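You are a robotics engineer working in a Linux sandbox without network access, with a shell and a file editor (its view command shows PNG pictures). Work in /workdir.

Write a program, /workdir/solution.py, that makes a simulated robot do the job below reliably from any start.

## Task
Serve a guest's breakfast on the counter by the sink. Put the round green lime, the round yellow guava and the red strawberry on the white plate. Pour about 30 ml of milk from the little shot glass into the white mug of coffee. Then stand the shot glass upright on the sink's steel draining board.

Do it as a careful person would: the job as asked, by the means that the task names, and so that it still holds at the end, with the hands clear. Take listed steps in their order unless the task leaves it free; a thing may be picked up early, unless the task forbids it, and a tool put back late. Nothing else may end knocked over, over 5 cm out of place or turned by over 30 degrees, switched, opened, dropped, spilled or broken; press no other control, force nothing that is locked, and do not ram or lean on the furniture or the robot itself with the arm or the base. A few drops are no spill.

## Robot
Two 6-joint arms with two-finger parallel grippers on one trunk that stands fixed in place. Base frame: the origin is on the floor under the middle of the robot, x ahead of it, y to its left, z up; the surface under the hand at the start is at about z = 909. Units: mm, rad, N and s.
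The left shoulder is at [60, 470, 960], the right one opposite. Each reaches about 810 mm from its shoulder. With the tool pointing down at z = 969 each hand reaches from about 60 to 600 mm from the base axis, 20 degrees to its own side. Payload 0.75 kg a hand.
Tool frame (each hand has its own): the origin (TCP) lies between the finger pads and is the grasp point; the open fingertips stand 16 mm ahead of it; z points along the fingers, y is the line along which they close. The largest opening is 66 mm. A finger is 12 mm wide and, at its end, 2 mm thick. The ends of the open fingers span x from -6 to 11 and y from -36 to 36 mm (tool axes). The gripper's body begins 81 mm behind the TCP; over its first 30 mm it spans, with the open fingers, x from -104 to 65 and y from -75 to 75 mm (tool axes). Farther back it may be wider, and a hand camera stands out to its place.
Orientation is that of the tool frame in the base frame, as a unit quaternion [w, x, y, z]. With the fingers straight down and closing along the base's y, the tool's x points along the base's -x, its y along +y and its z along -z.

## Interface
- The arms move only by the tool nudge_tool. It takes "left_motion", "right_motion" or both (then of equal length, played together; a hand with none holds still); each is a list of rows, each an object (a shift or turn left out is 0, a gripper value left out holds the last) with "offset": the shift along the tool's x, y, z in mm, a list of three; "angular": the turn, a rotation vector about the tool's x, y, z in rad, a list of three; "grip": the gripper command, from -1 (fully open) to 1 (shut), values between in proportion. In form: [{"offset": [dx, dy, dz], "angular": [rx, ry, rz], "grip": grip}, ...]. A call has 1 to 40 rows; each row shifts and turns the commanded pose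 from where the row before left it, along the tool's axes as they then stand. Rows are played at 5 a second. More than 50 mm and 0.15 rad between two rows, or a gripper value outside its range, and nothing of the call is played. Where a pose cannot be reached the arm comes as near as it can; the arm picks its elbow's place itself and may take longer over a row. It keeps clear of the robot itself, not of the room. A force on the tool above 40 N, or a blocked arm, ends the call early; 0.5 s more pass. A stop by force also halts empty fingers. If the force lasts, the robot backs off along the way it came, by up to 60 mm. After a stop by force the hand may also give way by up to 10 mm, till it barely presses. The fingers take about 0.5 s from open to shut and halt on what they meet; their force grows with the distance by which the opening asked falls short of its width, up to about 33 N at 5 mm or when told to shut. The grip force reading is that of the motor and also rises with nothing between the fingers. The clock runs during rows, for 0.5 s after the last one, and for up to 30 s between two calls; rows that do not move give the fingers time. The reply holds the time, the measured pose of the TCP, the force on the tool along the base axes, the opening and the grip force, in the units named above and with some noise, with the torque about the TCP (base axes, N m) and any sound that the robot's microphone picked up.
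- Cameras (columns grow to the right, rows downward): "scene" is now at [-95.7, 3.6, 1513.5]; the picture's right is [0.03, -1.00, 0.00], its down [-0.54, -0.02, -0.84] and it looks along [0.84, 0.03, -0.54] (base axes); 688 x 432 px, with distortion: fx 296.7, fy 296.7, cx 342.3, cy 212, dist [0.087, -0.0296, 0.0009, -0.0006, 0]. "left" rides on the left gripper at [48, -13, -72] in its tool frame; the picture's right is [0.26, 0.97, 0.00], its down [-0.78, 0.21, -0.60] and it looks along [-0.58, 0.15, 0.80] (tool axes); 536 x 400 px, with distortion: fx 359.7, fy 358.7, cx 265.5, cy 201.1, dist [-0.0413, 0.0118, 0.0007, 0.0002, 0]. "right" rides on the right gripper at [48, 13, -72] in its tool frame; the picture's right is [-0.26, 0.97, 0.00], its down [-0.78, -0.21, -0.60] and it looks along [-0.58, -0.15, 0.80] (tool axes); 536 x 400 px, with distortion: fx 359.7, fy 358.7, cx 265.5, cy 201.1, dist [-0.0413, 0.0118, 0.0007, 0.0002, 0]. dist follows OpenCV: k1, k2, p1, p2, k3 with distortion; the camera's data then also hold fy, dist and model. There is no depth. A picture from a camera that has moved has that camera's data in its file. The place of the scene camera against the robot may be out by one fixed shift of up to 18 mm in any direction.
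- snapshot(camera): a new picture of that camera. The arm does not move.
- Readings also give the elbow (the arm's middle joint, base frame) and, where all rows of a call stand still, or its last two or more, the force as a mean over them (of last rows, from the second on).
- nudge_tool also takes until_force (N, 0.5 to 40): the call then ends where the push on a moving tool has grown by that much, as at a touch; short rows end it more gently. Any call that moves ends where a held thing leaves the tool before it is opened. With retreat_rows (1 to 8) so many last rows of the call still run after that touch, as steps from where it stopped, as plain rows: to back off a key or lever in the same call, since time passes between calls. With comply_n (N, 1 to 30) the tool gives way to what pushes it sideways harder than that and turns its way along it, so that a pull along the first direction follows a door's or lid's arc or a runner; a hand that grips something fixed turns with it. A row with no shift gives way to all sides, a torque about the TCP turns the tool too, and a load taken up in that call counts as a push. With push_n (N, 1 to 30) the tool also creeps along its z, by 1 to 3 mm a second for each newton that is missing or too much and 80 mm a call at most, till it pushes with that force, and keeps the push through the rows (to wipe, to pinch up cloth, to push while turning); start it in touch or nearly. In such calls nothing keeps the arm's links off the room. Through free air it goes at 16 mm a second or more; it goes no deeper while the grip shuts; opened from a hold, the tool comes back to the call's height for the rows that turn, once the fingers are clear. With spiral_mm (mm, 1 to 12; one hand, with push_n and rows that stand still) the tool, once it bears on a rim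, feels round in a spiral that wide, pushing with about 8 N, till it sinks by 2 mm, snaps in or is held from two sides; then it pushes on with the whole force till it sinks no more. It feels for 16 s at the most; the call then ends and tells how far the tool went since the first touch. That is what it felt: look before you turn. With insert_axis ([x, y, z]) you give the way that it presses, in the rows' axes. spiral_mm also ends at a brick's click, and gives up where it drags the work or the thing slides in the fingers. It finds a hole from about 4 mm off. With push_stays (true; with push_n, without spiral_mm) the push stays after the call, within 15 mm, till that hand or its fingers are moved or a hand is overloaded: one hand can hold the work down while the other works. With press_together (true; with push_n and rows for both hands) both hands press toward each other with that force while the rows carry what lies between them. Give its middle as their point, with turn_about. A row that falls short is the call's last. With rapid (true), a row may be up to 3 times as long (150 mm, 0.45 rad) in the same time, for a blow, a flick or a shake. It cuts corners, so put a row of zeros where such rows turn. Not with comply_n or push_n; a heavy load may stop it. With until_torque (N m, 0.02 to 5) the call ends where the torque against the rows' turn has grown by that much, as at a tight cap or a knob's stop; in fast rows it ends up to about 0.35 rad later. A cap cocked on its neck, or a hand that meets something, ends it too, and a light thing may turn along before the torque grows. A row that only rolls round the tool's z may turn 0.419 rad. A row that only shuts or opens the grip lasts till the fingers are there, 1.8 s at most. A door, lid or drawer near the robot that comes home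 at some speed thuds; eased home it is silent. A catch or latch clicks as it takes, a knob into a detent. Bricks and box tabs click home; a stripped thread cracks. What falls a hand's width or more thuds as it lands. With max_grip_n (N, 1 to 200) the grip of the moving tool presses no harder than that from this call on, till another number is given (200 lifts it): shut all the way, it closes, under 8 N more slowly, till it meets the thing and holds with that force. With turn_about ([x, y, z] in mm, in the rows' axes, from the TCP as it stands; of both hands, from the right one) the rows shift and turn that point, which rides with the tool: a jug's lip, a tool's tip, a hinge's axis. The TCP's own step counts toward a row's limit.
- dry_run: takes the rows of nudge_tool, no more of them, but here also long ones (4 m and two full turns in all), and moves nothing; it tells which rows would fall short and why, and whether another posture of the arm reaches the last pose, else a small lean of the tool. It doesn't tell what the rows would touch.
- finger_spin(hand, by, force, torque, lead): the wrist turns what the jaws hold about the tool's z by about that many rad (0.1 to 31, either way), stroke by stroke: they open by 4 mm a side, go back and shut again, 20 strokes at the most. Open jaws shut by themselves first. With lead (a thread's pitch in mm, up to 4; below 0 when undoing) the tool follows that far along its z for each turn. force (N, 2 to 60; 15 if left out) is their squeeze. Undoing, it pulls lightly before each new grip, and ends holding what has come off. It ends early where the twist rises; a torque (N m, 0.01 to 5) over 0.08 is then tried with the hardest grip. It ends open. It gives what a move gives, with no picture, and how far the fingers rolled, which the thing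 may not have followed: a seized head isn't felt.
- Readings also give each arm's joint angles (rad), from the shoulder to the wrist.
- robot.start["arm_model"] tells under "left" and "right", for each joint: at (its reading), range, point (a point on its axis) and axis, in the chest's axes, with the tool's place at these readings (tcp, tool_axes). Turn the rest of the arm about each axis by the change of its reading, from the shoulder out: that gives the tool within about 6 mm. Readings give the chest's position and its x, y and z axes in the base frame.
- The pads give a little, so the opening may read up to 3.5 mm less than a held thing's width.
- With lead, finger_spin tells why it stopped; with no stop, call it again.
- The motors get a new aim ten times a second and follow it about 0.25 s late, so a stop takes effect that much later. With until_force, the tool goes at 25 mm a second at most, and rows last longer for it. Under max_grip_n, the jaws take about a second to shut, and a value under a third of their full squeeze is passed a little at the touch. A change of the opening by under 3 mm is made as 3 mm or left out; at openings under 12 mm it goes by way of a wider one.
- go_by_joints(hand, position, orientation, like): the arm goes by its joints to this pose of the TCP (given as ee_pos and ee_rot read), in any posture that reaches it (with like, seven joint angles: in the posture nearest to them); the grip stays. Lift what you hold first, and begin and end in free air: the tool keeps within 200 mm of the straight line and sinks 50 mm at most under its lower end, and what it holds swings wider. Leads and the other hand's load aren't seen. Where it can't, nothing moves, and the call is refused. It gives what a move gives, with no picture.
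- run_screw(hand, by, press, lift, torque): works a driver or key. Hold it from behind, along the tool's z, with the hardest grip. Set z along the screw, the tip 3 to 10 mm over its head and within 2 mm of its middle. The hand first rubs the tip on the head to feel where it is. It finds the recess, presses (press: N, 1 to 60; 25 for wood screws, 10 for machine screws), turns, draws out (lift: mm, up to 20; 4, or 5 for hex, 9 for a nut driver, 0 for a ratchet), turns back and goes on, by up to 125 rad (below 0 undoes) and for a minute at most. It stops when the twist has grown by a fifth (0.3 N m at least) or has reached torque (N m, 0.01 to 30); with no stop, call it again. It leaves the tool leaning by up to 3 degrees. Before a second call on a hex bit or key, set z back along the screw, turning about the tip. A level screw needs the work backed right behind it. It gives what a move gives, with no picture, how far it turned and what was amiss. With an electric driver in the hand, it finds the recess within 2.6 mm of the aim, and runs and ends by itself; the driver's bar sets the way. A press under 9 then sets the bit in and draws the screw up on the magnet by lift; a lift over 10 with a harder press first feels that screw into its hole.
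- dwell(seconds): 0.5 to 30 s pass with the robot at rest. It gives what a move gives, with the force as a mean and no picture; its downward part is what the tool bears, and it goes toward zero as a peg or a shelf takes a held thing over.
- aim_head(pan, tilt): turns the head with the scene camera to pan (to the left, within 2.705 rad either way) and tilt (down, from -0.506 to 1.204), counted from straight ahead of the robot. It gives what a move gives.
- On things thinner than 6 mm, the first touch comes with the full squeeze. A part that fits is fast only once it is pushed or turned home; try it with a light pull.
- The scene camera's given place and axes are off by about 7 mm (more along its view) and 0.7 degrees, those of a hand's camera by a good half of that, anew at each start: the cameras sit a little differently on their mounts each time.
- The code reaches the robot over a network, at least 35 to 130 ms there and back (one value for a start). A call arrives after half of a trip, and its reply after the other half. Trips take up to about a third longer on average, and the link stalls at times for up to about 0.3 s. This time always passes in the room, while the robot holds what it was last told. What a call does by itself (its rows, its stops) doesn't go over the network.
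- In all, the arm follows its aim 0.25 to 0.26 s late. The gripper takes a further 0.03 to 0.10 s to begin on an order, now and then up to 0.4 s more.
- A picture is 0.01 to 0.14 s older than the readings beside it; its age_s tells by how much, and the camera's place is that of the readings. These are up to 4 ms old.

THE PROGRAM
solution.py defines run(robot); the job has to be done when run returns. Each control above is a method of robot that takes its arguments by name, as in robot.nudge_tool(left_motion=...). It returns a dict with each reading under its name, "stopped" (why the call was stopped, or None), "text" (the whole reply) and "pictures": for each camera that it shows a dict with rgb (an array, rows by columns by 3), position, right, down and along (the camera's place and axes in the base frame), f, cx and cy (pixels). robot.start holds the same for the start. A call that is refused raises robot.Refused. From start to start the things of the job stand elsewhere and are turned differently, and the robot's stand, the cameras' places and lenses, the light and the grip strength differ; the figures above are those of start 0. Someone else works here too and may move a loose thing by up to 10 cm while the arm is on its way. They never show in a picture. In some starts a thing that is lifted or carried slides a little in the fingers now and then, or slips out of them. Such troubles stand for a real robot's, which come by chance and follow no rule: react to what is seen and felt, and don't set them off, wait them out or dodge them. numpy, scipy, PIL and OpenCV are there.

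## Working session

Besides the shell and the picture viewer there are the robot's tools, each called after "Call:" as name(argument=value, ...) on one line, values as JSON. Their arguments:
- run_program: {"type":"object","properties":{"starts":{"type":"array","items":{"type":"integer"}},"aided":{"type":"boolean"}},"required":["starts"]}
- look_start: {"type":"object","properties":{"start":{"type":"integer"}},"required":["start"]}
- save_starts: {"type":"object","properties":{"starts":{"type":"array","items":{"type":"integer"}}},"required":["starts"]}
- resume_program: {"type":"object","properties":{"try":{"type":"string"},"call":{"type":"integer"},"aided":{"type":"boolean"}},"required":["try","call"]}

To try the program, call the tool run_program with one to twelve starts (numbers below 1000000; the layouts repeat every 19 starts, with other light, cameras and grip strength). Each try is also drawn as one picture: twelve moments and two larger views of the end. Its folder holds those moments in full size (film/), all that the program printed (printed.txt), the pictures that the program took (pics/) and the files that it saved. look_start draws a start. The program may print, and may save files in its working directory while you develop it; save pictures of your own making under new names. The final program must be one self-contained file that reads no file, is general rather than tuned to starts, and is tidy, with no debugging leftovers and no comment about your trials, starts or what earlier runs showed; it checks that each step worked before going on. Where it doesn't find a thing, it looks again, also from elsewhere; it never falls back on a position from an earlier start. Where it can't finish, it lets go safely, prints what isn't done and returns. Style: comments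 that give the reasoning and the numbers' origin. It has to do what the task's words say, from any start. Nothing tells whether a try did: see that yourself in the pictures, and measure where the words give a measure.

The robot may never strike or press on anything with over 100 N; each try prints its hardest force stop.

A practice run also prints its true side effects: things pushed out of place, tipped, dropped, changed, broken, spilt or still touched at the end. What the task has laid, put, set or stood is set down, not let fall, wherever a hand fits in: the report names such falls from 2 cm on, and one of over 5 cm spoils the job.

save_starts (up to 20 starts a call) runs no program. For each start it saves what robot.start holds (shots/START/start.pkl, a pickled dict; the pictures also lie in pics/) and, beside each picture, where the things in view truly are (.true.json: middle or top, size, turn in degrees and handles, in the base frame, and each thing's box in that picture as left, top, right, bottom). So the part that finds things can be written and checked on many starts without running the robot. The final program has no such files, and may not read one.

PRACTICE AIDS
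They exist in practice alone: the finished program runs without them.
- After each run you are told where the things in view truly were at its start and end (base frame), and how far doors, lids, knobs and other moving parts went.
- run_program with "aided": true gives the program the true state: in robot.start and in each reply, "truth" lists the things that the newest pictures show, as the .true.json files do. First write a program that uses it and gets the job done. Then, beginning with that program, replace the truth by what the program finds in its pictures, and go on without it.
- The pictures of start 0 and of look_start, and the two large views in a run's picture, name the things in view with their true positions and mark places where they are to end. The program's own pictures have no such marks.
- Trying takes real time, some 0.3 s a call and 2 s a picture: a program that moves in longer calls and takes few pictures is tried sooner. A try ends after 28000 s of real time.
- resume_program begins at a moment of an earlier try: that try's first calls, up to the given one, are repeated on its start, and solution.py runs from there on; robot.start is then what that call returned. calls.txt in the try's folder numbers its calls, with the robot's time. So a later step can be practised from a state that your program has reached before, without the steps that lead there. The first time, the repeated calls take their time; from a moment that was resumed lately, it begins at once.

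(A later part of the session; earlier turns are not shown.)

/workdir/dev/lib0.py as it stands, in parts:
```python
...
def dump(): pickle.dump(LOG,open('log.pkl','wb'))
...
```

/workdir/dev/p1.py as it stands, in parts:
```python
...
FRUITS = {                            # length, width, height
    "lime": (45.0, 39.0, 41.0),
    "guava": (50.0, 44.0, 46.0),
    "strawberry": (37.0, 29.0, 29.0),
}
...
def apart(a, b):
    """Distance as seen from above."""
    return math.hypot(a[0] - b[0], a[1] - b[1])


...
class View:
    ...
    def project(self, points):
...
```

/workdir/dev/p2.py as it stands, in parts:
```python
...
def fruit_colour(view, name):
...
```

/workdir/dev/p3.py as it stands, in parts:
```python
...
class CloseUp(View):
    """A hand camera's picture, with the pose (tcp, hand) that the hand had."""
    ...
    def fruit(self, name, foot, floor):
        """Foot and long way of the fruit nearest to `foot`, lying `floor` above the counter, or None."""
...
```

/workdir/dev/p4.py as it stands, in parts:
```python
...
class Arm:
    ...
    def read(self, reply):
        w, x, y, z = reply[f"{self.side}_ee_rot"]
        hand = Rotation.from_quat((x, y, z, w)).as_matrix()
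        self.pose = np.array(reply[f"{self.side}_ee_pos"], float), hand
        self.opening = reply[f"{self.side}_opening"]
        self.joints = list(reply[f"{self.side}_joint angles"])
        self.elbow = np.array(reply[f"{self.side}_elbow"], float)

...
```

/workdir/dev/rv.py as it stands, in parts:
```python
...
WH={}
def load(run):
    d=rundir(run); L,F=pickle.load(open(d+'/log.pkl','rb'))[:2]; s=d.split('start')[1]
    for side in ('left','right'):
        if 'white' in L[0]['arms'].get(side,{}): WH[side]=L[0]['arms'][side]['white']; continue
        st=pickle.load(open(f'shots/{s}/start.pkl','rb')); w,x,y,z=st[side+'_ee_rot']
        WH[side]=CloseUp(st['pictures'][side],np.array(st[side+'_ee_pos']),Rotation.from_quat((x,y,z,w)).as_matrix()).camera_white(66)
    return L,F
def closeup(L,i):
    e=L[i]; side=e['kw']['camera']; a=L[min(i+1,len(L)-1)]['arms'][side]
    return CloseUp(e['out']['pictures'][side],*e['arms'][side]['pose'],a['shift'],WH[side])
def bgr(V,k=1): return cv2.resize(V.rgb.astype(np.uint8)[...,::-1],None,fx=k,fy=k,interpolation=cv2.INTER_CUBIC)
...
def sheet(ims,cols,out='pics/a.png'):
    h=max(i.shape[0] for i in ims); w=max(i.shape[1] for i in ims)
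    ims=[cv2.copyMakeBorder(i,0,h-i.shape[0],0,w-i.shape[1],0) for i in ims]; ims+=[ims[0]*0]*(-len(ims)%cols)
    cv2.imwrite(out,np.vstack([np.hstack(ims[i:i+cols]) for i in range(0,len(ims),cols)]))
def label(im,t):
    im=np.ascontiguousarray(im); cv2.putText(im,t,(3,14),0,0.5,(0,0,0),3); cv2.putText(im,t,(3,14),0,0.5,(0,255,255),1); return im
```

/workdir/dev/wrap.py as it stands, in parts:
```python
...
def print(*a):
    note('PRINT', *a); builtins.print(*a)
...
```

View /workdir/pics/a.png

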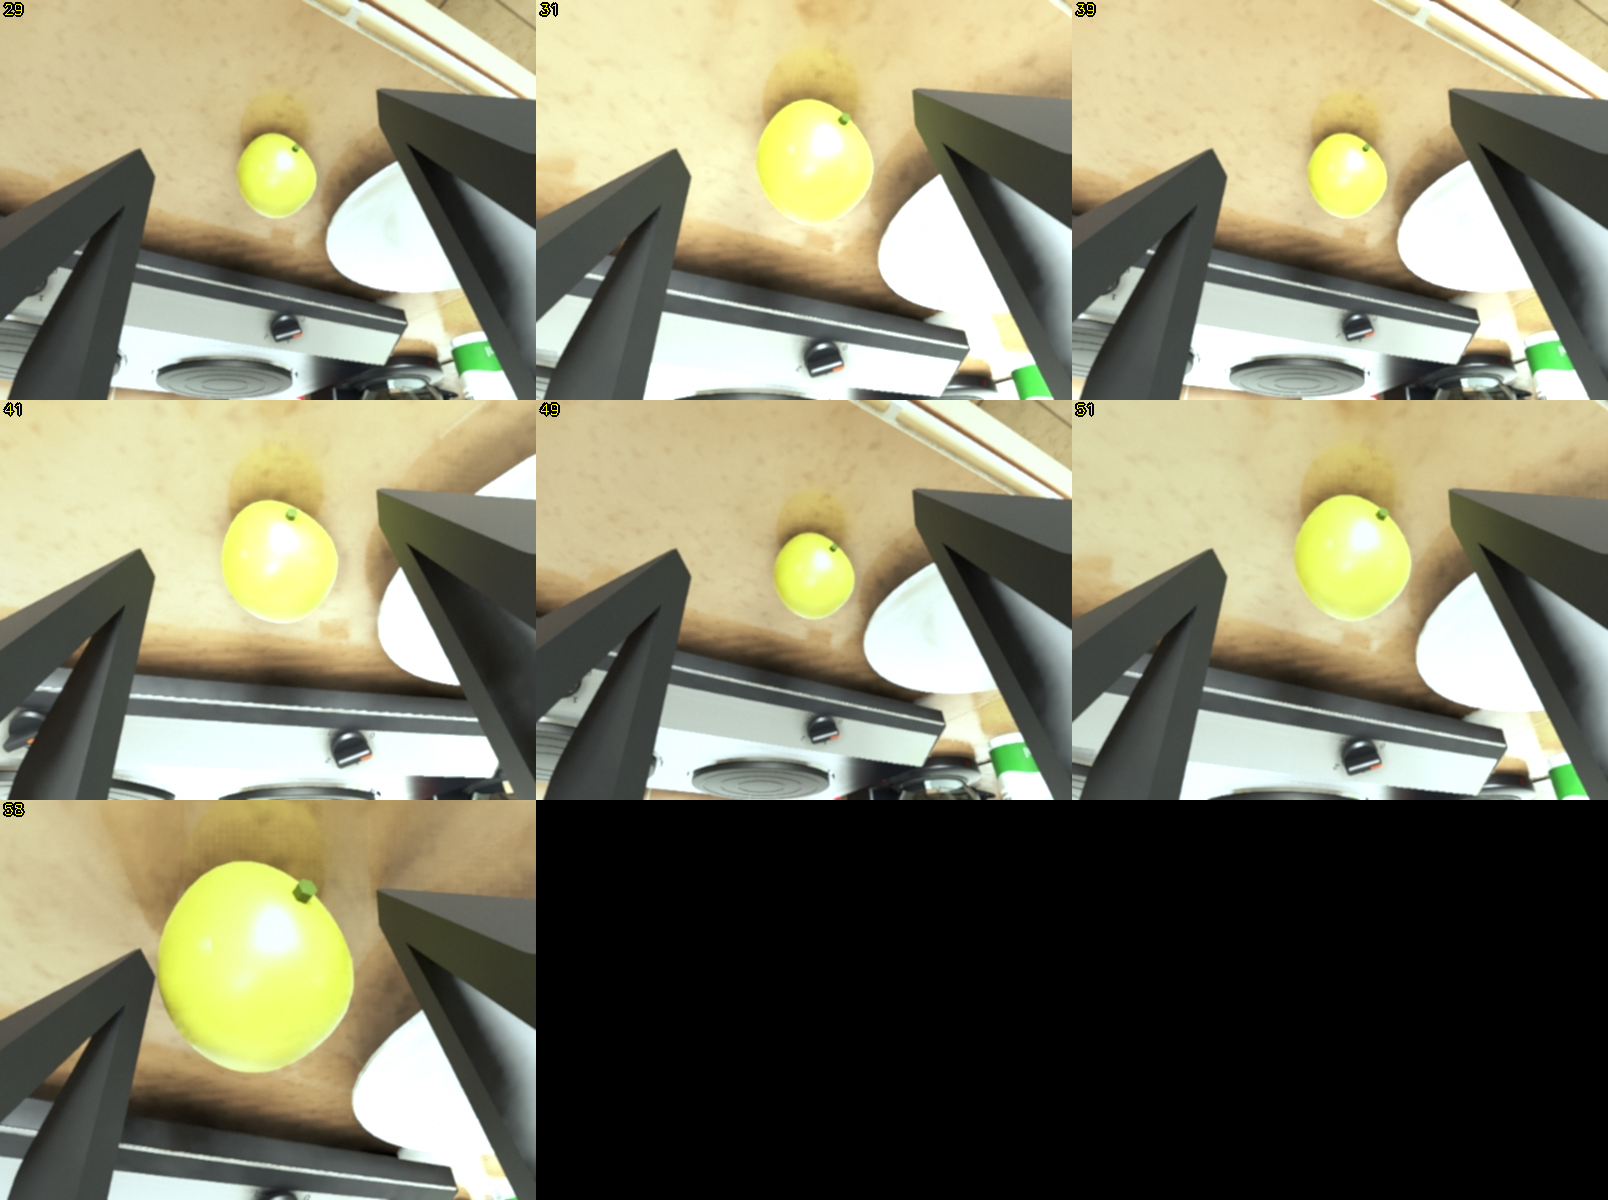

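```bash
cd /workdir && grep -n "def fruit_colour" -A32 dev/p*.py; grep -n "class View" -A32 dev/p1.py; grep -n "def blobs" -A12 dev/p*.py
```

```text
dev/p2.py:18:def fruit_colour(view, name):
dev/p2.py-19-    if name == "strawberry":
dev/p2.py-20-        return (view.red > 0.62) & (view.light + view.red > -1.3)
dev/p2.py-21-    ripe = (view.yellow > 0.66) & (view.light > -1.3)
dev/p2.py-22-    if name == "lime":
dev/p2.py-23-        return ripe & (view.red < -0.11) & (view.red > -0.75)
dev/p2.py-24-    return ripe & (view.red >= -0.11) & (view.red < 0.2)
dev/p2.py-25-
dev/p2.py-26-
dev/p2.py-27-def blobs(mask, least):
dev/p2.py-28-    """Outlines of the mask's patches, without specks and threads."""
dev/p2.py-29-    mask = cv2.morphologyEx(mask.astype(np.uint8), cv2.MORPH_OPEN, np.ones((least, least), np.uint8))
dev/p2.py-30-    return [c[:, 0] for c in cv2.findContours(mask, cv2.RETR_EXTERNAL, cv2.CHAIN_APPROX_NONE)[0]]
dev/p2.py-31-
dev/p2.py-32-
dev/p2.py-33-def cylinder_points(foot, radius, height):
dev/p2.py-34-    return foot + np.vstack([arc(radius, 0.0), arc(radius, height)])
dev/p2.py-35-
dev/p2.py-36-
dev/p2.py-37-class Scene(View):
dev/p2.py-38-    """A picture of the counter from afar, balanced on the wall behind it unless `white` is given.
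dev/p2.py-39-
dev/p2.py-40-    `hidden` are balls (x, y, z, radius) that fill a hand which stands in the picture.
dev/p2.py-41-    """
dev/p2.py-42-
dev/p2.py-43-    def __init__(self, picture, shift=0.0, hidden=(), white=None):
dev/p2.py-44-        super().__init__(picture, shift)
dev/p2.py-45-        self.set_white(self.wall_colour() if white is None else white)
dev/p2.py-46-        tint = np.maximum(np.abs(self.red - 0.02), np.abs(self.yellow - 0.05))
dev/p2.py-47-        self.grey = ramp(tint, 0.20, 0.07)
dev/p2.py-48-        self.white = self.grey * ramp(self.light, -0.85, -0.35)
dev/p2.py-49-        self.pale = self.light - 2.5 * tint       # china about -0.3, steel -0.8, tile -1.2
dev/p2.py-50-        self.fruity = ramp(tint, 0.45, 0.65) * ramp(self.light + np.maximum(self.red, 0), -1.6, -1.2)
108:class View:
109-    """A picture with its camera. `shift` corrects the camera's place, `white` its colour cast."""
110-
111-    def __init__(self, picture, shift=0.0, white=WHITE):
112-        self.rgb = np.asarray(picture["rgb"], np.float32)
113-        self.eye = np.array(picture["position"], float) + shift
114-        self.axes = np.stack([picture["right"], picture["down"], picture["along"]], axis=1)
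115-        self.matrix = np.array([[picture["f"], 0, picture["cx"]],
116-                                [0, picture.get("fy", picture["f"]), picture["cy"]], [0, 0, 1.0]])
117-        self.dist = np.array(picture.get("dist", np.zeros(5)), float)
118-        self.set_white(white)
119-
120-    def set_white(self, white):
121-        """Colour as logarithms against white, which shade and exposure leave nearly alone."""
122-        smooth = cv2.GaussianBlur(self.rgb, (0, 0), 0.6)
123-        r, g, b = np.moveaxis(np.log((smooth + 4) / (white + 4)).astype(np.float32), -1, 0)
124-        self.red, self.yellow, self.light = r - g, g - b, g
125-
126-    def project(self, points):
127-        q = (points - self.eye) @ self.axes
128-        depth = np.maximum(q[..., 2], 1.0)
129-        x, y = q[..., 0] / depth, q[..., 1] / depth
130-        k1, k2, p1, p2, k3 = self.dist
131-        rr = np.minimum(x * x + y * y, 2.2)      # the lens model folds back beyond the corners
132-        gain = 1 + rr * (k1 + rr * (k2 + rr * k3))
133-        u = x * gain + 2 * p1 * x * y + p2 * (rr + 2 * x * x)
134-        v = y * gain + 2 * p2 * x * y + p1 * (rr + 2 * y * y)
135-        return np.stack([u, v], axis=-1) * self.matrix[[0, 1], [0, 1]] + self.matrix[:2, 2]
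136-
137-    def rays(self, pixels):
138-        flat = cv2.undistortPoints(np.array(pixels, float).reshape(-1, 1, 2), self.matrix, self.dist)
139-        return unit(np.c_[flat.reshape(-1, 2), np.ones(len(flat))] @ self.axes.T)
140-
dev/p2.py:27:def blobs(mask, least):
dev/p2.py-28-    """Outlines of the mask's patches, without specks and threads."""
dev/p2.py-29-    mask = cv2.morphologyEx(mask.astype(np.uint8), cv2.MORPH_OPEN, np.ones((least, least), np.uint8))
dev/p2.py-30-    return [c[:, 0] for c in cv2.findContours(mask, cv2.RETR_EXTERNAL, cv2.CHAIN_APPROX_NONE)[0]]
dev/p2.py-31-
dev/p2.py-32-
dev/p2.py-33-def cylinder_points(foot, radius, height):
dev/p2.py-34-    return foot + np.vstack([arc(radius, 0.0), arc(radius, height)])
dev/p2.py-35-
dev/p2.py-36-
dev/p2.py-37-class Scene(View):
dev/p2.py-38-    """A picture of the counter from afar, balanced on the wall behind it unless `white` is given.
dev/p2.py-39-
```

```bash
cd /workdir && cat > dev/v71.py <<'E'
exec(open('dev/rv.py').read())
L,F=load('43.71')
ims=[]
print(WH)
for i in (29,31,39,41,49,51,58):
    V=closeup(L,i); im=bgr(V); m=fruit_colour(V,'guava')>0
    im[m]=(im[m]*0.5+np.array([128,0,0])).astype(np.uint8)
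    ims.append(label(im,str(i)))
    c={29:(277,175),31:(279,160),39:(275,175),41:(279,160),49:(279,175),51:(280,158),58:(255,170)}[i]
    for d in ((0,0),(-20,15),(20,15),(0,30),(-100,-40)):
        x,y=c[0]+d[0],c[1]+d[1]
        print(i,d,V.rgb[y,x],np.round([V.light[y,x],V.red[y,x],V.yellow[y,x]],2))
sheet(ims,3)
E
python3 dev/v71.py
```

```text
{'left': array([223.49094567, 225.        , 216.73300674]), 'right': array([214.48787062, 225.        , 221.12387203])}
29 (0, 0) [247. 255. 182.] [0.12 0.01 0.32]
29 (-20, 15) [239. 255. 103.] [ 0.12 -0.02  0.87]
29 (20, 15) [244. 255. 119.] [0.12 0.   0.73]
29 (0, 30) [237. 253. 116.] [ 0.12 -0.02  0.75]
29 (-100, -40) [216. 202. 155.] [-0.11  0.11  0.24]
31 (0, 0) [254. 254. 214.] [0.12 0.05 0.15]
31 (-20, 15) [255. 255. 149.] [0.12 0.05 0.51]
31 (20, 15) [255. 255. 138.] [0.12 0.05 0.58]
31 (0, 30) [254. 254. 130.] [0.12 0.05 0.64]
31 (-100, -40) [247. 240. 187.] [0.06 0.07 0.23]
39 (0, 0) [255. 255. 202.] [0.12 0.05 0.21]
39 (-20, 15) [254. 254. 111.] [0.12 0.05 0.79]
39 (20, 15) [255. 255. 131.] [0.12 0.05 0.63]
39 (0, 30) [255. 255. 130.] [0.12 0.05 0.64]
39 (-100, -40) [236. 221. 171.] [-0.02  0.11  0.24]
41 (0, 0) [255. 255. 230.] [0.12 0.05 0.08]
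41 (-20, 15) [254. 255. 166.] [0.12 0.04 0.4 ]
41 (20, 15) [255. 255. 158.] [0.12 0.05 0.45]
41 (0, 30) [255. 255. 144.] [0.12 0.05 0.54]
41 (-100, -40) [237. 235. 185.] [0.04 0.06 0.21]
49 (0, 0) [244. 254. 178.] [0.12 0.01 0.33]
49 (-20, 15) [239. 255. 103.] [ 0.12 -0.02  0.87]
49 (20, 15) [242. 255. 117.] [ 0.12 -0.    0.74]
49 (0, 30) [237. 254. 117.] [ 0.12 -0.02  0.74]
49 (-100, -40) [213. 200. 153.] [-0.11  0.11  0.24]
51 (0, 0) [246. 255. 190.] [0.12 0.01 0.27]
51 (-20, 15) [243. 255. 124.] [ 0.12 -0.    0.69]
51 (20, 15) [244. 255. 120.] [0.12 0.   0.72]
51 (0, 30) [241. 255. 115.] [ 0.12 -0.01  0.76]
51 (-100, -40) [223. 217. 170.] [-0.04  0.07  0.22]
58 (0, 0) [245. 255. 178.] [0.12 0.01 0.34]
58 (-20, 15) [242. 254. 175.] [0.12 0.   0.35]
58 (20, 15) [244. 255. 128.] [0.12 0.   0.66]
58 (0, 30) [242. 254. 119.] [0.12 0.   0.72]
58 (-100, -40) [188. 164. 116.] [-0.31  0.18  0.32]
```

```bash
cd /workdir && cat dev/wrap.py; cat dev/tscene.py | head -70; ls runs/*/log.pkl | wc -l; ls shots | wc -l; nproc; df -h . | tail -1
```

```text
# ===== development wrapper =====
import pickle, traceback, time as _time, builtins
LOG = []
TRUTH = {}
NOTES = []
def _truth(o):
    names = {'side plate': 'plate', 'coffee mug': 'mug', 'shot glass': 'glass', 'draining board': 'board'}
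    for t in o.get('truth') or []:
        if t['name'] == 'side plate' and 'top' not in t: continue
        if 'centre' not in t and 'top' not in t: continue
        n = names.get(t['name'], t['name']); p = np.array(t.get('centre', t.get('top')), float)
        if n == 'mug': p -= 19 * level(math.radians(t['yaw']))
        if n in ('mug', 'plate', 'glass', *FRUITS) and n in TRUTH and apart(p, TRUTH[n]) > 12 and not any(len(a.load) for a in ARMS if (a.side == 'left') == (n == 'glass') and n not in ('mug', 'plate')):
            note('MOVED', n, TRUTH[n].round(), p.round())
        TRUTH[n] = p
        if n == 'glass': TRUTH['tilt'] = t.get('tilt')
def note(*a):
    s = ' '.join(str(np.round(x, 1).tolist()).replace(', ', ',') if isinstance(x, (np.ndarray, float)) else str(x) for x in a)
    NOTES.append(f'{len(LOG):3d} {s}')
def print(*a):
    note('PRINT', *a); builtins.print(*a)
class Proxy:
    def __init__(s, r): s._r = r; s.start = r.start; s.Refused = r.Refused; _truth(r.start); s.arms = []
    def __getattr__(s, name):
        def f(**kw):
            o = getattr(s._r, name)(**kw); _truth(o)
            keep = {k: v for k, v in o.items() if k not in ('text',)}
            LOG.append(dict(name=name, kw=kw, out=keep, text=o['text'] if o['stopped'] or 'sound' in o['text'] or 'heard' in o['text'] else '', truth=dict(TRUTH),
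                            arms={a.side: dict(asked=a.asked, goal=a.goal, pose=a.pose, shift=a.camera_shift, opening=a.opening, drag=a.drag, white=a.white) for a in ARMS}))
            if LOG[-1]['text']: note('TEXT', o['stopped'], *[l for l in o['text'].split('\n') if 'sound' in l or 'heard' in l])
            return o
        return f
ARMS = []; MILK = []
def _spy(cls, name, after):
    old = getattr(cls, name)
    def new(self, *a, **k):
        r = old(self, *a, **k); after(self, r, *a, **k); return r
    setattr(cls, name, new)
def _err(n, p): return (p - TRUTH[n])[:2] if n in TRUTH else p[:2]
_spy(Arm, '__init__', lambda s, r, *a: ARMS.append(s))
_spy(MilkServer, '__init__', lambda s, r, *a: MILK.append(s))
_spy(Lookout, 'survey', lambda s, r, *a: note('survey', *[x for n, p in s.room.at.items() for x in (n[:2], _err(n, p).round().astype(int))]))
FITS = []
def _inhand(s, r):
    m = (r[0] + MilkServer.GRIP_HEIGHT * r[1] - s.tcp) @ s.hand - MilkServer.ON_PADS; at = r[1] @ s.hand
    return 'o%+.0f y%+.0f h%+.0f sw%+.0f%+.0f' % (m @ np.cross((0, 1, 0), at), m[1], m @ at, math.degrees(math.asin(-at[2])) - 45, math.degrees(at[1]))
def _fit(kind):
    def f(s, r, *a, **k):
        FITS.append(dict(kind=kind, call=len(LOG) - 1, args=a, kw=k, result=r, tcp=s.tcp, hand=s.hand, eye=s.eye))
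        if kind == 'fruit': note('see', a[0], *(('err', _err(a[0], r[0])) if r else ('NONE',)))
        if kind == 'glass' and ARMS[0].opening > 50: note('glass err', _err('glass', r[0] + 40 * r[1]), float(r[0][2] + 40 - TRUTH['glass'][2]) if 'glass' in TRUTH else '', 'tool', _inhand(s, r), 'fit %.2f' % r[2], 'tilt', TRUTH.get('tilt'))
        if kind == 'milk_level' and ARMS[0].opening > 50: NOTES[-1] += ' level %s' % r
    return f
for _k in ('fruit', 'glass', 'milk_level'): _spy(CloseUp, _k, _fit(_k))
_spy(Arm, 'grip', lambda s, r, *a: note('grip', s.side, '%.0f' % a[0], s.opening, 'tcp', s.pose[0], 'off', s.pose[0] - s.goal[0], 'F', np.round(LOG[-1]['out'][s.side + '_ft_force'])) if a[0] < 66 else 0)
_spy(FruitServer, 'sag', lambda s, r, n: note('sag', float(r), 'true', float((s.arm.pose[0] + s.arm.pose[1] @ s.arm.load[0, :3])[2] - TRUTH[n][2]) if n in TRUTH else ''))
_spy(MilkServer, 'tip', lambda s, r, t: note('tip', math.degrees(s.style[0]), s.style[1], math.degrees(s.style[2]), 'tilt', math.degrees(t), 'mug err', _err('mug', s.room.at['mug'])))
def _held(s, r):
    G = [f for f in FITS if f['kind'] == 'glass'][-3:]; V = type('V', (), dict(tcp=s.arm.pose[0], hand=s.arm.pose[1]))
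    note('held', _inhand(V, (V.tcp + V.hand @ s.foot, V.hand @ s.axis)), 'fits', *['%.2f' % f['result'][2] for f in G], 'tilt', TRUTH.get('tilt'), 'level', str(r), 'LOOSE' * int(s.loose))
_spy(MilkServer, 'check_hold', _held)
def _wait(s, r, t):
    m = MILK[0] if MILK else None
    if t == 0.8 and TRUTH:
        s.robot.snapshot(camera='scene'); pl = m.plumb(m.style[0]); up = turn(np.cross(pl, UP)) @ s.pose[1] @ m.axis; way = level(heading_of(up))
        mid = s.pose[0] + s.pose[1] @ (m.foot + 40 * m.axis); tilt = math.acos(up[2])
        lip = TRUTH['glass'] + 40 * up + GLASS_RIM * (math.cos(tilt) * way - math.sin(tilt) * UP) - on_counter(TRUTH['mug'], MUG_HEIGHT)
        note('LIP along %.1f across %.1f up %.1f' % (lip @ way, lip @ np.cross(UP, way), lip[2]), 'read-true', mid - TRUTH['glass'], 'tilt read', math.degrees(tilt), 'true', TRUTH['tilt'])
_spy(Arm, 'wait', _wait)
_spy(Scene, 'mug', lambda s, r, *a: note('scene mug', 'None' if r is None else _err('mug', r)) if np.isnan(s.white).any() else 0)
_spy(Scene, 'plate', lambda s, r, *a: note('scene plate', 'None' if r is None else _err('plate', r)) if np.isnan(s.white).any() else 0)
_run = run
def run(robot):
    try: _run(Proxy(robot))
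    except Exception: note(traceback.format_exc()); builtins.print(traceback.format_exc()[-600:])
    finally:
        pickle.dump((LOG, FITS), open('log.pkl', 'wb')); open('notes.txt', 'w').write('\n'.join(NOTES) + '\n')
import json,pickle,sys,time,glob
exec(open('dev/p1.py').read()+open('dev/p2.py').read())
NAMES={'side plate':'plate','coffee mug':'mug','shot glass':'glass','draining board':'board'}
def tdict(things,T=None):
    T={} if T is None else T
    for t in things:
        if t['name']=='side plate' and 'top' not in t: continue
        n=NAMES.get(t['name'],t['name']); 
        if 'centre' not in t and 'top' not in t: continue
        T[n]=np.array(t.get('centre',t.get('top')))
        if 'yaw' in t: T[n+'_yaw']=t['yaw']
        if n=='mug': T[n]-=19*level(math.radians(t['yaw']))
    return T
def truths(s):
    T={}
    for c in ['scene','right','left']: tdict(json.load(open(f'shots/{s}/pics/000_{c}.true.json'))['things'],T)
    return T
if __name__=='__main__':
  for s in (map(int,sys.argv[1:]) if len(sys.argv)>1 else range(19)):
    d=pickle.load(open(f'shots/{s}/start.pkl','rb'));t0=time.time();S=Scene(d['pictures']['scene']);T=truths(s)
    pl=S.things()['plate']; r=S.plate_rim(pl)[1]; sh=(pl+PLATE_HEIGHT*UP-S.eye)*(1-PLATE_SEEMS/r); sh=sh[2]*np.array([-0.8,0,1])
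    S=Scene(d['pictures']['scene'],sh); F=S.things(); B=S.bottles()
    E={k:(v-T[k])[:2] for k,v in F.items()}; m=np.mean(list(E.values()),0)
    bt=[T['board']+o for o in((95,-88,0),(102,-163,0))]
    print(s,m.round(),*[f'{k[:5]}{(v-m).round().astype(int).tolist()}' for k,v in E.items()],'bot',[min((((b-t)[:2]-m).round().astype(int).tolist() for t in bt),key=np.linalg.norm) for b in B])
68
78
2
/dev/vda        252G  5.3G   76G   7% /
```

```bash
cd /workdir && sed -n 1,17p dev/p2.py; sed -n 37,300p dev/p2.py
```

```text
# ---------------------------------------------------------------------------------------------
# Finding things in the scene camera's picture
#
# Against the white wall, (red, yellow) of View.set_white measure: tile (0.25, 0.29), china, milk
# and steel (0.02, 0.03 to 0.10), lime (-0.34, 1.08), guava (0.04, 0.98), strawberry (1.2, 0.23),
# bottle caps (-0.13, 1.07). The thresholds lie about half way between these.

WORK_X, WORK_Y = (200.0, 760.0), (-800.0, 520.0)     # the part of the counter the arms reach
LEFT_Y = (-350.0, WORK_Y[1])                         # and of that, the left arm


def round_about(spot):
    """The part of the counter where a thing may be that someone has moved from this spot."""
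    return [(c - 135.0, c + 135.0) for c in spot[:2]]


class Scene(View):
    """A picture of the counter from afar, balanced on the wall behind it unless `white` is given.

    `hidden` are balls (x, y, z, radius) that fill a hand which stands in the picture.
    """

    def __init__(self, picture, shift=0.0, hidden=(), white=None):
        super().__init__(picture, shift)
        self.set_white(self.wall_colour() if white is None else white)
        tint = np.maximum(np.abs(self.red - 0.02), np.abs(self.yellow - 0.05))
        self.grey = ramp(tint, 0.20, 0.07)
        self.white = self.grey * ramp(self.light, -0.85, -0.35)
        self.pale = self.light - 2.5 * tint       # china about -0.3, steel -0.8, tile -1.2
        self.fruity = ramp(tint, 0.45, 0.65) * ramp(self.light + np.maximum(self.red, 0), -1.6, -1.2)
        self.tile = ramp(self.red, 0.07, 0.16) * ramp(self.red, 0.6, 0.45) * ramp(self.yellow, 0.7, 0.55)
        for *middle, radius in hidden:
            covered = self.outline(middle + (radius + 4) * np.vstack([arc(1, 0, n=8), UP, -UP]))
            self.white[covered] = self.pale[covered] = self.tile[covered] = np.nan

    def wall_colour(self):
        """The brighter half of the wall above the splashback: the rest is shadows and things."""
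        wall = np.array([line((900, -600, z), (900, 600, z), 60) for z in range(1050, 1200, 15)])
        colours = sample(self.rgb, self.project(wall)).reshape(-1, 3)
        colours = colours[np.isfinite(colours[:, 0])]
        brightness = colours.sum(axis=1)
        return np.median(colours[brightness >= np.median(brightness)], axis=0)

    def on(self, image, spots, points):
        """The image at a round thing's points (columns), for the thing standing on each spot (rows)."""
        return sample(image, self.project(self.facing(spots, points)))

    def mean(self, image, spots, points, hidden=0.0):
        return row_means(self.on(image, spots, points), hidden)

    def paler(self, spots, points, than):
        """0 to 1 for each pair of points: is the first clearly the paler? Exposure cancels out."""
        return ramp(self.on(self.pale, spots, points) - self.on(self.pale, spots, than), 0.1, 0.4)

    def fruit(self, name):
        """Middle of the patch with the fruit's colour, size and roundness, or None."""
        length, width, height = FRUITS[name]
        best, least = None, 1.0
        for outline in blobs(fruit_colour(self, name), 3):
            rays = self.rays(outline)
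            mean_ray = unit(rays.mean(axis=0))
            middle = self.at_height(mean_ray, COUNTER + height / 2)
            if not (WORK_X[0] - 40 < middle[0] < WORK_X[1] and WORK_Y[0] < middle[1] < WORK_Y[1]):
                continue
            side = unit(np.cross(mean_ray, UP))
            plane = np.stack([side, np.cross(mean_ray, side)], axis=1)
            flat = (rays @ plane * np.linalg.norm(middle - self.eye)).astype(np.float32)
            # The outline runs through the edge pixels' middles: one pixel, 2.5 mm, is missing.
            short, long = np.sort(cv2.minAreaRect(flat)[1]) + 2.5
            fill = cv2.contourArea(flat) / max(cv2.contourArea(cv2.convexHull(flat)), 1.0)
            # Smaller is forgiven sooner than larger: another fruit may hide a part of this one.
            misfit = (max((long - length) / 14, (width - long) / 16, 0) ** 2
                      + max((short - length) / 10, (width - short) / 22, 0) ** 2
                      + max(0.9 - fill, 0) ** 2 / 0.3 ** 2)
            if name != "strawberry":      # the sponge's yellow side carries a dark green pad
                ring = middle + arc(0.8 * length, 0)[:, :2] @ plane.T
                pad = (self.red < -0.2) & (self.yellow < 0.55) & (self.light < -0.6)
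                misfit += 6 * row_means(sample(pad, self.project(ring[None])))[0]
            if misfit < least:
                best, least = middle, misfit
        return best

    def plate(self, area):
        """Foot of the pale disc, bare or with fruit on it, that has tile round its rim, or None."""
        # The gap between the rings allows for 6 % of scale, from an error in the camera's height.
        inside, outside = [arc(PLATE_RADIUS + d, PLATE_HEIGHT - 3, n=32) for d in (-8, 9)]
        floor = np.vstack([arc(70, 14, n=16), arc(35, PLATE_FLOOR, n=8)])
        china = ramp(self.light, -1.4, -1.0) * (1 - self.tile)
        china_or_fruit = np.maximum(china, self.fruity)

        def score(spots):
            rim = self.paler(spots, inside, outside) * self.on(china, spots, inside)
            # Where the hot plate stands close behind, there is shade in the place of tile.
            rim *= 0.4 + 0.6 * self.on(self.tile, spots, outside)
            return row_means(rim) * self.mean(china_or_fruit, spots, floor, 0.8) ** 2
        spot, value = best_on_grid(score, *area, 8.0)
        return spot if value > 0.5 else None

    def plate_rim(self, foot):
        """The plate's foot and seeming radius, from where the white ends along 72 spokes."""
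        radii, spokes = np.arange(75.0, 120.0, 0.5), arc(1, 0, n=72)
        pixels = self.project(foot + PLATE_HEIGHT * UP + spokes[:, None] * radii[:, None])
        whiteness = sample(self.light - 2 * self.red - self.yellow, pixels)
        whiteness[np.isnan(sample(self.white, pixels))] = np.nan      # where a hand is in the way
        slope = np.gradient(cv2.GaussianBlur(whiteness, (9, 1), 2), axis=1)
        seen = np.isfinite(slope).all(axis=1)
        if seen.sum() < 30:
            return foot, PLATE_SEEMS
        ends, terms = radii[slope[seen].argmin(axis=1)], np.c_[np.ones(72), spokes[:, :2]][seen]
        weights = np.ones(len(ends))
        for _ in range(6):                # spokes that end on a fruit or a shadow count less
            fit = np.linalg.lstsq(terms * weights[:, None], ends * weights, rcond=None)[0]
            weights = 1 / np.hypot(1, (ends - terms @ fit) / 4)
        return foot + (fit[1], fit[2], 0.0), fit[0]

    def mug(self, area, plate):
        """Foot of the pale cylinder, beside the plate, whose rim goes round a darker inside, or None.

        From afar the near wall hides the coffee, but the shade in the mug shows even then.
        """
        wall = np.vstack([arc(MUG_RADIUS - 1, z, -55, 55, 6) for z in (30, 55, 78)])
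        front, front_bore = arc(MUG_RADIUS, MUG_HEIGHT - 10, -60, 60, 8), arc(24, MUG_HEIGHT, -60, 60, 8)
        back, back_bore = arc(MUG_RADIUS - 2, MUG_HEIGHT, 70, 290, 12), arc(25, MUG_HEIGHT, 70, 290, 12)
        inside, outside = [np.vstack([line((0, s * r, 20), (0, s * r, 80), 5) for s in (1, -1)]
                                     + [arc(foot, z, -50, 50, 6)])
                           for r, foot, z in ((32, MUG_RADIUS, 16), (47, 46, 0))]
        china = ramp(self.pale, -0.9, -0.5)

        def score(spots):
            mouth, rim, outline = [row_means(self.paler(spots, *pairs), 0.5) for pairs in (
                (front, front_bore), (back, back_bore), (inside, outside))]
            plain = self.mean(china, spots, wall) * (1 - self.mean(self.fruity, spots, back_bore))
            free = plate is None or np.linalg.norm(spots - plate, axis=1) > PLATE_RADIUS + 15
            return free * plain ** 2 * mouth * np.sqrt(rim * outline)
        spot, value = best_on_grid(score, *area, 5.0)
        return spot if value > 0.5 else None

    def handle(self, mug):
        """Headings where the handle may stick out.

        From the side it shows as a loop that is paler than its hole and than all round it. Else it
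        may be wherever its place shows white, as before or behind the mug.
        """
        headings = np.radians(np.arange(0, 360, 10))
        bow = arc(1, 0, -70, 70, 7)[:, [0, 2, 1]] * (22, 0, 25)       # round the middle of the hole
        hole, loop, outside = [
            self.project(np.array([mug + ((48, 0, 48) + size * bow) @ turn(h * UP).T for h in headings]))
            for size in (0.35, 1.0, 1.6)]
        white = row_means(sample(self.white, loop)) > 0.45
        beside = np.maximum(sample(self.pale, hole), sample(self.pale, outside))
        across = np.abs(np.sin(headings - heading_of(mug - self.eye)))
        plain = row_means(ramp(sample(self.pale, loop) - beside, 0.05, 0.25)) * white * (across > 0.75)
        if plain.max() > 0.6:
            return headings[np.argmax(np.convolve(plain, (1, 2, 1), "same"))] + np.radians((-15, 0, 15))
        return headings[white | (across < 0.5)]

    def bottles(self):
        """Feet of the bottles: a yellow-green cap with a white and green label right under it."""
        cap = ramp(self.yellow, 0.5, 0.85) * ramp(self.red, 0.1, 0.0) * ramp(self.light, -1.2, -0.8)
        label = np.maximum(self.white, ramp(self.red, -0.05, -0.25))
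        top = np.vstack([arc(13, BOTTLE_HEIGHT - 3, n=12), arc(15, BOTTLE_HEIGHT - 13, -70, 70, 6)])
        body = np.vstack([arc(BOTTLE_RADIUS - 3, z, -70, 70, 5) for z in range(20, 150, 20)])
        found = []
        while len(found) < 4:
            def score(spots):
                free = np.ones(len(spots))
                for other in found:
                    free *= np.linalg.norm(spots - other, axis=1) > 1.6 * BOTTLE_RADIUS
                return free * self.mean(cap, spots, top) * self.mean(label, spots, body)
            spot, value = best_on_grid(score, (WORK_X[0], 860), WORK_Y, 9.0)
            if value < 0.4:
                break
            found.append(spot)
        return found

    def glass(self, area, mug, others):
        """Foot of the small white body that stands out from all round it, or None.

        `others` are (foot, radius) of things where the glass cannot stand. The mug may hide a part.
        """
        milky = np.clip(self.light, -1.2, 0.0) - 0.7 * (1 - self.grey)
        hidden = milky.copy()
        if mug is not None:
            hidden[self.outline(cylinder_points(mug, MUG_RADIUS, MUG_HEIGHT), 1)] = np.nan
        body = np.vstack([arc(14, z, -50, 50, 4) for z in (17, 28, 39, 50)] + [arc(8, 62, n=4)])
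        left, right = [line((0, s * 21, 15), (0, s * 24, 65), 7) for s in (1, -1)]
        below, above = arc(18, 4, -45, 45, 6), arc(22, 76, 135, 225, 6)

        def score(spots):
            values = sample(hidden, self.project(self.facing(spots, body)))
            inner = row_means(values, -2.0)
            spread = row_means(np.abs(values - inner[:, None]))
            gaps = np.array([np.minimum(inner - self.mean(hidden, spots, part, -0.9), 1.0)
                             for part in (left, right, below, above)])
            total = gaps.mean(axis=0) + 0.5 * gaps[:2].min(axis=0) - 2 * spread + 0.5 * inner
            for foot, radius in others:
                total -= 2.0 * (np.linalg.norm(spots - foot, axis=1) < radius + 12)
            return total
        spot, value = best_on_grid(score, *area, 5.0)
        return spot - 4 * level(heading_of(spot - self.eye)) if value > 0.6 else None

    def board(self, in_front):
        """Middle of the draining board, from the corner where the sink's steel meets the tiles.

        `in_front` are (foot, radius, height) of things that may hide the steel's edges.
        """
        tile = self.tile.copy()
        for thing in in_front:
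            tile[self.outline(cylinder_points(*thing), 3)] = np.nan

        def edges(d):     # points d inside the steel's front edge, its right edge and the basin's
            return (line((d, 5, 0), (d, 330, 0), 24), line((5, d, 0), (170, d, 0), 24),
                    line((150, BASIN_FROM_CORNER + d, 0), (350, BASIN_FROM_CORNER + d, 0), 16))

        def score(spots):
            front, right, basin = [
                sample(image, self.project(spots[:, None] + outer))
                - sample(image, self.project(spots[:, None] + inner))
                for image, outer, inner in zip((tile, tile, self.pale), edges(-8.0), edges(8.0))]
            return row_means(front) * (row_means(right, 0.3) + row_means(ramp(basin, 0.1, 0.4))) / 2
        corner, value = best_on_grid(score, WORK_X, (-100.0, WORK_Y[1]), 6.0)
        return corner + (*BOARD_FROM_CORNER, 0.0) if value > 0.35 else None

    def clutter(self, known):
        """Distance from each 4 mm cell of the counter to where anything but tile shows.

        `known` are (foot, radius, height) of things that are reckoned with by their own shapes.
        """
        def cells(mask):
            return (sample(mask, self.project(grid)) > 0.5).astype(np.uint8)
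        xs, ys = np.meshgrid(np.arange(*WORK_X, 4.0), np.arange(*WORK_Y, 4.0), indexing="ij")
        grid = np.stack([xs, ys, np.full(xs.shape, COUNTER)], axis=-1)
        other = (self.red < 0.14) | (self.yellow > 0.66) | (self.red > 0.62) | (self.light < -1.7)
        hidden, own = np.zeros_like(other), np.zeros(xs.shape, bool)
        for foot, radius, height in known:
            hidden |= self.outline(cylinder_points(foot, radius, height), 2)
            own |= np.linalg.norm(grid - foot, axis=-1) < radius + 8
        taken = cv2.morphologyEx(cells(other & ~hidden), cv2.MORPH_OPEN, np.ones((6, 4), np.uint8))
        # What shows on both sides of a known thing, up to 100 mm apart, goes on behind it.
        bridged = cv2.morphologyEx(taken, cv2.MORPH_CLOSE, np.ones((1, 25), np.uint8))
        taken |= bridged & cells(hidden) & ~own
        # The hot plate's body and dials overhang its feet, by 12 mm toward the robot.
        taken = cv2.dilate(taken, np.ones((4, 1), np.uint8), anchor=(0, 0))
        return 4.0 * cv2.distanceTransform(1 - taken, cv2.DIST_L2, 5)

    def things(self, not_glass=()):
        """Feet of all the things of the job that show, by name, and the board's middle.

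        `not_glass` are spots where a closer look has shown that the glass is not.
        """
        found = {"board": self.board([])}
        # Things stand behind the counter's front edge, in front of which the floor shows.
        front = WORK_X[0] if found["board"] is None else found["board"][0] - BOARD_FROM_CORNER[0] - 30
        depth = min(front, WORK_X[1] - 100), WORK_X[1]
        found["plate"] = self.plate((depth, WORK_Y))
        if found["plate"] is not None:
            found["plate"] = self.plate_rim(found["plate"])[0]
        found["mug"] = self.mug((depth, LEFT_Y), found["plate"])
        in_front = [(found["mug"], MUG_RADIUS, MUG_HEIGHT)] if found["mug"] is not None else []
        # A bottle's white label looks like a glass that stands behind the bottle.
        taken = [(foot + behind * level(heading_of(foot - self.eye)), BOTTLE_RADIUS)
                 for foot in self.bottles() for behind in (0, 50, 100)]
        taken += [thing[:2] for thing in in_front] + [(spot, GLASS_RIM) for spot in not_glass]
        taken += [(found["plate"], PLATE_RADIUS)] if found["plate"] is not None else []
        found["glass"] = self.glass((depth, LEFT_Y), found["mug"], taken)
        in_front += [(found["glass"], GLASS_RIM, GLASS_HEIGHT)] if found["glass"] is not None else []
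        found["board"] = self.board(in_front)
        return {**{name: foot for name, foot in found.items() if foot is not None},
                **self.fruits(found["plate"])}

    def fruits(self, plate):
        """Feet of the fruits that show, by name. One that lies on the plate is that much higher."""
        found = {}
        for name in FRUITS:
            middle = self.fruit(name)
            if middle is not None:
                if plate is not None and apart(middle, plate) < PLATE_RADIUS:
                    middle = self.at_height(unit(middle - self.eye), middle[2] + PLATE_FLOOR)
                found[name] = on_counter(middle)
        return found
```

```bash
cd /workdir && cat > dev/gfruit.py <<'E'
"""gathers all hand-camera looks at fruit from the logs"""
exec(open('dev/rv.py').read())
out=[]
for d in sorted(glob.glob('runs/*/log.pkl')):
    d=d[:-8]; r,s=d[5:8],d.split('start')[1]
    try: L,F=load(f'{r}.{s}')
    except Exception as e: print(d,'skip',type(e).__name__); continue
    for f in F:
        if f['kind']!='fruit': continue
        i=f['call']; e=L[i]
        if e['name']!='snapshot': continue
        side=e['kw']['camera']; a=L[min(i+1,len(L)-1)]['arms'][side]; name=f['args'][0]
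        if name not in e['truth'] or len(f['args'])!=3: continue
        out.append(dict(id=f'{r}.{s}/{i}',pic=e['out']['pictures'][side],pose=e['arms'][side]['pose'],shift=a['shift'],white=WH[side],name=name,args=f['args'],truth=e['truth'][name],opening=e['arms'][side]['opening']))
pickle.dump(out,open('dev/fruitlooks.pkl','wb')); print(len(out),{n:sum(o['name']==n for o in out) for n in FRUITS}, len({o['id'].split('/')[0].split('.')[1] for o in out}))
E
time python3 dev/gfruit.py 2>&1 | tail -20
```

```text
runs/002_start0 skip TypeError
runs/003_start0 skip TypeError
runs/004_start0 skip TypeError
runs/005_start0 skip TypeError
653 {'lime': 216, 'guava': 221, 'strawberry': 216} 36
real	0m4.131s
user	0m2.002s
sys	0m2.191s
```

```bash
cd /workdir && cat > dev/tfruit.py <<'E'
exec(open('dev/rv.py').read())
D=pickle.load(open('dev/fruitlooks.pkl','rb'))
def view(o,gain):
    p=dict(o['pic']); p['rgb']=np.clip(np.asarray(p['rgb'],float)*gain,0,255).round()
    return CloseUp(p,*o['pose'],o['shift'],o['white'])
def evaluate(gains=(0.8,1.0,1.12,1.25,1.4),names=FRUITS):
    for name in names:
        base={}
        for g in sorted(gains,key=lambda g:abs(g-1)):
            miss=[];dev=[]
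            for o in D:
                if o['name']!=name: continue
                r=view(o,g).fruit(*o['args'])
                if r is None or apart(r[0],o['truth'])>25: miss.append(o['id']); continue
                if g==1.0: base[o['id']]=r[0]
                dev.append((apart(r[0],o['truth']),apart(r[0],base.get(o['id'],r[0]))))
            dev=np.array(dev); print(name,g,'missed',len(miss),'err',np.percentile(dev[:,0],(50,95,100)).round(1),'vs gain 1',np.percentile(dev[:,1],(50,95,100)).round(1),miss[:8],flush=True)
if __name__=='__main__': evaluate()
E
time python3 dev/tfruit.py 2>&1 | tail -20
```

```text
lime 1.0 missed 1 err [ 3.9 10.  20.2] vs gain 1 [0. 0. 0.] ['021.24/62']
lime 1.12 missed 1 err [ 3.9 10.  20.2] vs gain 1 [0.1 0.9 5.8] ['021.24/62']
lime 0.8 missed 1 err [ 4.  10.  20.1] vs gain 1 [0.1 0.5 2.5] ['021.24/62']
lime 1.25 missed 3 err [ 4.1 10.6 20.2] vs gain 1 [0.2 3.2 8.7] ['021.24/62', '043.71/5', '043.71/14']
lime 1.4 missed 5 err [ 4.6 12.5 22.9] vs gain 1 [1.  7.  9.4] ['021.24/62', '043.71/5', '043.71/7', '043.71/14', '043.72/6']
guava 1.0 missed 2 err [ 3.1  8.1 16. ] vs gain 1 [0. 0. 0.] ['043.71/31', '043.71/41']
guava 1.12 missed 18 err [ 3.7  8.4 15.9] vs gain 1 [ 0.1  5.1 11.4] ['012.30/27', '021.36/28', '021.36/30', '021.36/43', '021.36/54', '025.36/28', '032.36/25', '033.36/28']
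guava 0.8 missed 2 err [ 3.1  8.1 16. ] vs gain 1 [0.1 0.5 1.4] ['043.71/31', '043.71/41']
guava 1.25 missed 42 err [ 3.6  9.8 16. ] vs gain 1 [ 0.3  6.4 13. ] ['012.30/27', '021.33/30', '021.36/28', '021.36/30', '021.36/32', '021.36/43', '021.36/45', '021.36/49']
guava 1.4 missed 73 err [ 4.2 11.4 14.6] vs gain 1 [ 1.4 10.4 13.8] ['012.29/26', '012.30/27', '012.31/29', '012.31/31', '012.34/28', '012.34/30', '021.33/28', '021.33/30']
strawberry 1.0 missed 0 err [ 3.2  8.2 22. ] vs gain 1 [0. 0. 0.] []
strawberry 1.12 missed 1 err [ 3.3  8.3 22. ] vs gain 1 [0.  1.  2.4] ['043.71/75']
strawberry 0.8 missed 0 err [ 3.2  8.2 22. ] vs gain 1 [0.  0.2 1.3] []
strawberry 1.25 missed 3 err [ 3.4  8.6 21.9] vs gain 1 [0.3 2.3 9. ] ['043.71/73', '043.71/75', '043.72/52']
strawberry 1.4 missed 17 err [ 3.4  8.6 21.1] vs gain 1 [ 0.7  3.8 10.3] ['012.30/53', '021.33/50', '021.36/63', '025.44/52', '032.36/45', '032.44/52', '033.36/48', '034.52/50']
real	1m26.816s
user	1m1.954s
sys	0m25.626s
```

```bash
cd /workdir && cat > dev/tfruit2.py <<'E'
exec(open('dev/tfruit.py').read().split("if __name__")[0])
LOW=float(sys.argv[1])
def fruit_colour(view, name):
    if name == "strawberry":
        return (view.red > 0.62) & (view.light + view.red > -1.3)
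    ripe = (view.yellow > np.where(view.rgb[...,1] > 250, LOW, 0.66)) & (view.light > -1.3)
    if name == "lime":
        return ripe & (view.red < -0.11) & (view.red > -0.75)
    return ripe & (view.red >= -0.11) & (view.red < 0.2)
evaluate(gains=(1.0,1.12,1.25,1.4),names=['guava'])
E
(OMP_NUM_THREADS=1 python3 dev/tfruit2.py 0.40 > /tmp/a40.txt & OMP_NUM_THREADS=1 python3 dev/tfruit2.py 0.33 > /tmp/a33.txt; wait); cat /tmp/a40.txt /tmp/a33.txt
cat > dev/tileclip.py <<'E'
exec(open('dev/tfruit.py').read().split("if __name__")[0])
R=[]
for o in D:
    if o['name']!='strawberry': continue
    V=view(o,1.25); m=(V.rgb[...,1]>250)&(V.yellow>0.12)&(V.red>=-0.11)&(V.red<0.2)
    m=cv2.erode(m.astype(np.uint8),np.ones((7,7)))>0
    if m.sum()>5000: R.append(np.percentile(V.yellow[m],(50,90)))
R=np.array(R); print(len(R),np.percentile(R,(50,90,99,100),axis=0).round(2))
E
python3 dev/tileclip.py
```

```text
guava 1.0 missed 0 err [ 3.1  8.  16. ] vs gain 1 [0. 0. 0.] []
guava 1.12 missed 8 err [ 3.3  8.4 16.2] vs gain 1 [ 0.2  5.4 11.4] ['021.36/28', '021.36/30', '021.36/43', '021.36/54', '025.36/28', '032.36/25', '033.36/28', '033.36/39']
guava 1.25 missed 22 err [ 3.3  8.6 16.3] vs gain 1 [ 0.4  2.4 10.1] ['021.36/28', '021.36/30', '021.36/32', '021.36/43', '021.36/45', '021.36/49', '021.36/54', '025.36/28']
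guava 1.4 missed 25 err [ 3.6 10.  16.1] vs gain 1 [ 0.4  5.1 14.3] ['021.36/28', '021.36/30', '021.36/32', '021.36/43', '021.36/45', '021.36/49', '021.36/54', '025.36/28']
guava 1.0 missed 0 err [ 3.1  8.  16. ] vs gain 1 [0. 0. 0.] []
guava 1.12 missed 8 err [ 3.3  8.4 16.2] vs gain 1 [ 0.2  5.4 11.4] ['021.36/28', '021.36/30', '021.36/43', '021.36/54', '025.36/28', '032.36/25', '033.36/28', '033.36/39']
guava 1.25 missed 20 err [ 3.1  8.4 16.3] vs gain 1 [ 0.4  2.3 10.1] ['021.36/28', '021.36/30', '021.36/32', '021.36/43', '021.36/45', '021.36/49', '021.36/54', '025.36/28']
guava 1.4 missed 24 err [ 3.3  8.7 16.3] vs gain 1 [ 0.6  3.3 11.6] ['021.36/28', '021.36/30', '021.36/32', '021.36/43', '021.36/45', '021.36/49', '021.36/54', '025.36/28']
78 [[0.21 0.27]
 [0.24 0.31]
 [0.26 0.72]
 [0.27 0.88]]
```

```bash
cd /workdir && cat > dev/v36.py <<'E'
exec(open('dev/tfruit2.py').read().split("evaluate(gains=(1.0")[0].replace("float(sys.argv[1])","0.38"))
ims=[]
for g in (1.0,1.12):
  for o in D:
    if o['id'] in ('021.36/28','021.36/30','025.36/28'):
        V=view(o,g); im=bgr(V); m=fruit_colour(V,'guava'); 
        cs=cv2.findContours(m.astype(np.uint8),cv2.RETR_LIST,cv2.CHAIN_APPROX_NONE)[0]; cv2.drawContours(im,cs,-1,(255,0,0),1)
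        u=V.project(o['truth'][None])[0].astype(int)
        print(o['id'],g,o['white'].round(),[(V.rgb[u[1]+d,u[0]].tolist(),np.round([V.red[u[1]+d,u[0]],V.yellow[u[1]+d,u[0]]],2).tolist()) for d in (-20,0,20)])
        ims.append(label(im,o['id']+' %s'%g))
sheet(ims,3)
E
python3 dev/v36.py
```

```text
021.36/28 1.0 [255. 225. 198.] [([255.0, 255.0, 111.0], [-0.11999999731779099, 0.6899999976158142]), ([253.0, 255.0, 113.0], [-0.12999999523162842, 0.6600000262260437]), ([252.0, 244.0, 94.0], [-0.09000000357627869, 0.800000011920929])]
021.36/30 1.0 [255. 225. 198.] [([254.0, 251.0, 107.0], [-0.10999999940395355, 0.699999988079071]), ([255.0, 250.0, 106.0], [-0.10000000149011612, 0.7200000286102295]), ([251.0, 241.0, 87.0], [-0.07999999821186066, 0.8600000143051147])]
025.36/28 1.0 [255. 225. 198.] [([248.0, 243.0, 102.0], [-0.10000000149011612, 0.7200000286102295]), ([248.0, 243.0, 103.0], [-0.10000000149011612, 0.7099999785423279]), ([243.0, 235.0, 92.0], [-0.09000000357627869, 0.7900000214576721])]
021.36/28 1.12 [255. 225. 198.] [([255.0, 255.0, 124.0], [-0.11999999731779099, 0.5799999833106995]), ([255.0, 255.0, 127.0], [-0.11999999731779099, 0.550000011920929]), ([255.0, 255.0, 105.0], [-0.11999999731779099, 0.7300000190734863])]
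021.36/30 1.12 [255. 225. 198.] [([255.0, 255.0, 120.0], [-0.11999999731779099, 0.6100000143051147]), ([255.0, 255.0, 119.0], [-0.11999999731779099, 0.6299999952316284]), ([255.0, 255.0, 97.0], [-0.11999999731779099, 0.8100000023841858])]
025.36/28 1.12 [255. 225. 198.] [([255.0, 255.0, 114.0], [-0.11999999731779099, 0.6600000262260437]), ([255.0, 255.0, 115.0], [-0.11999999731779099, 0.6499999761581421]), ([255.0, 255.0, 103.0], [-0.11999999731779099, 0.7599999904632568])]
```

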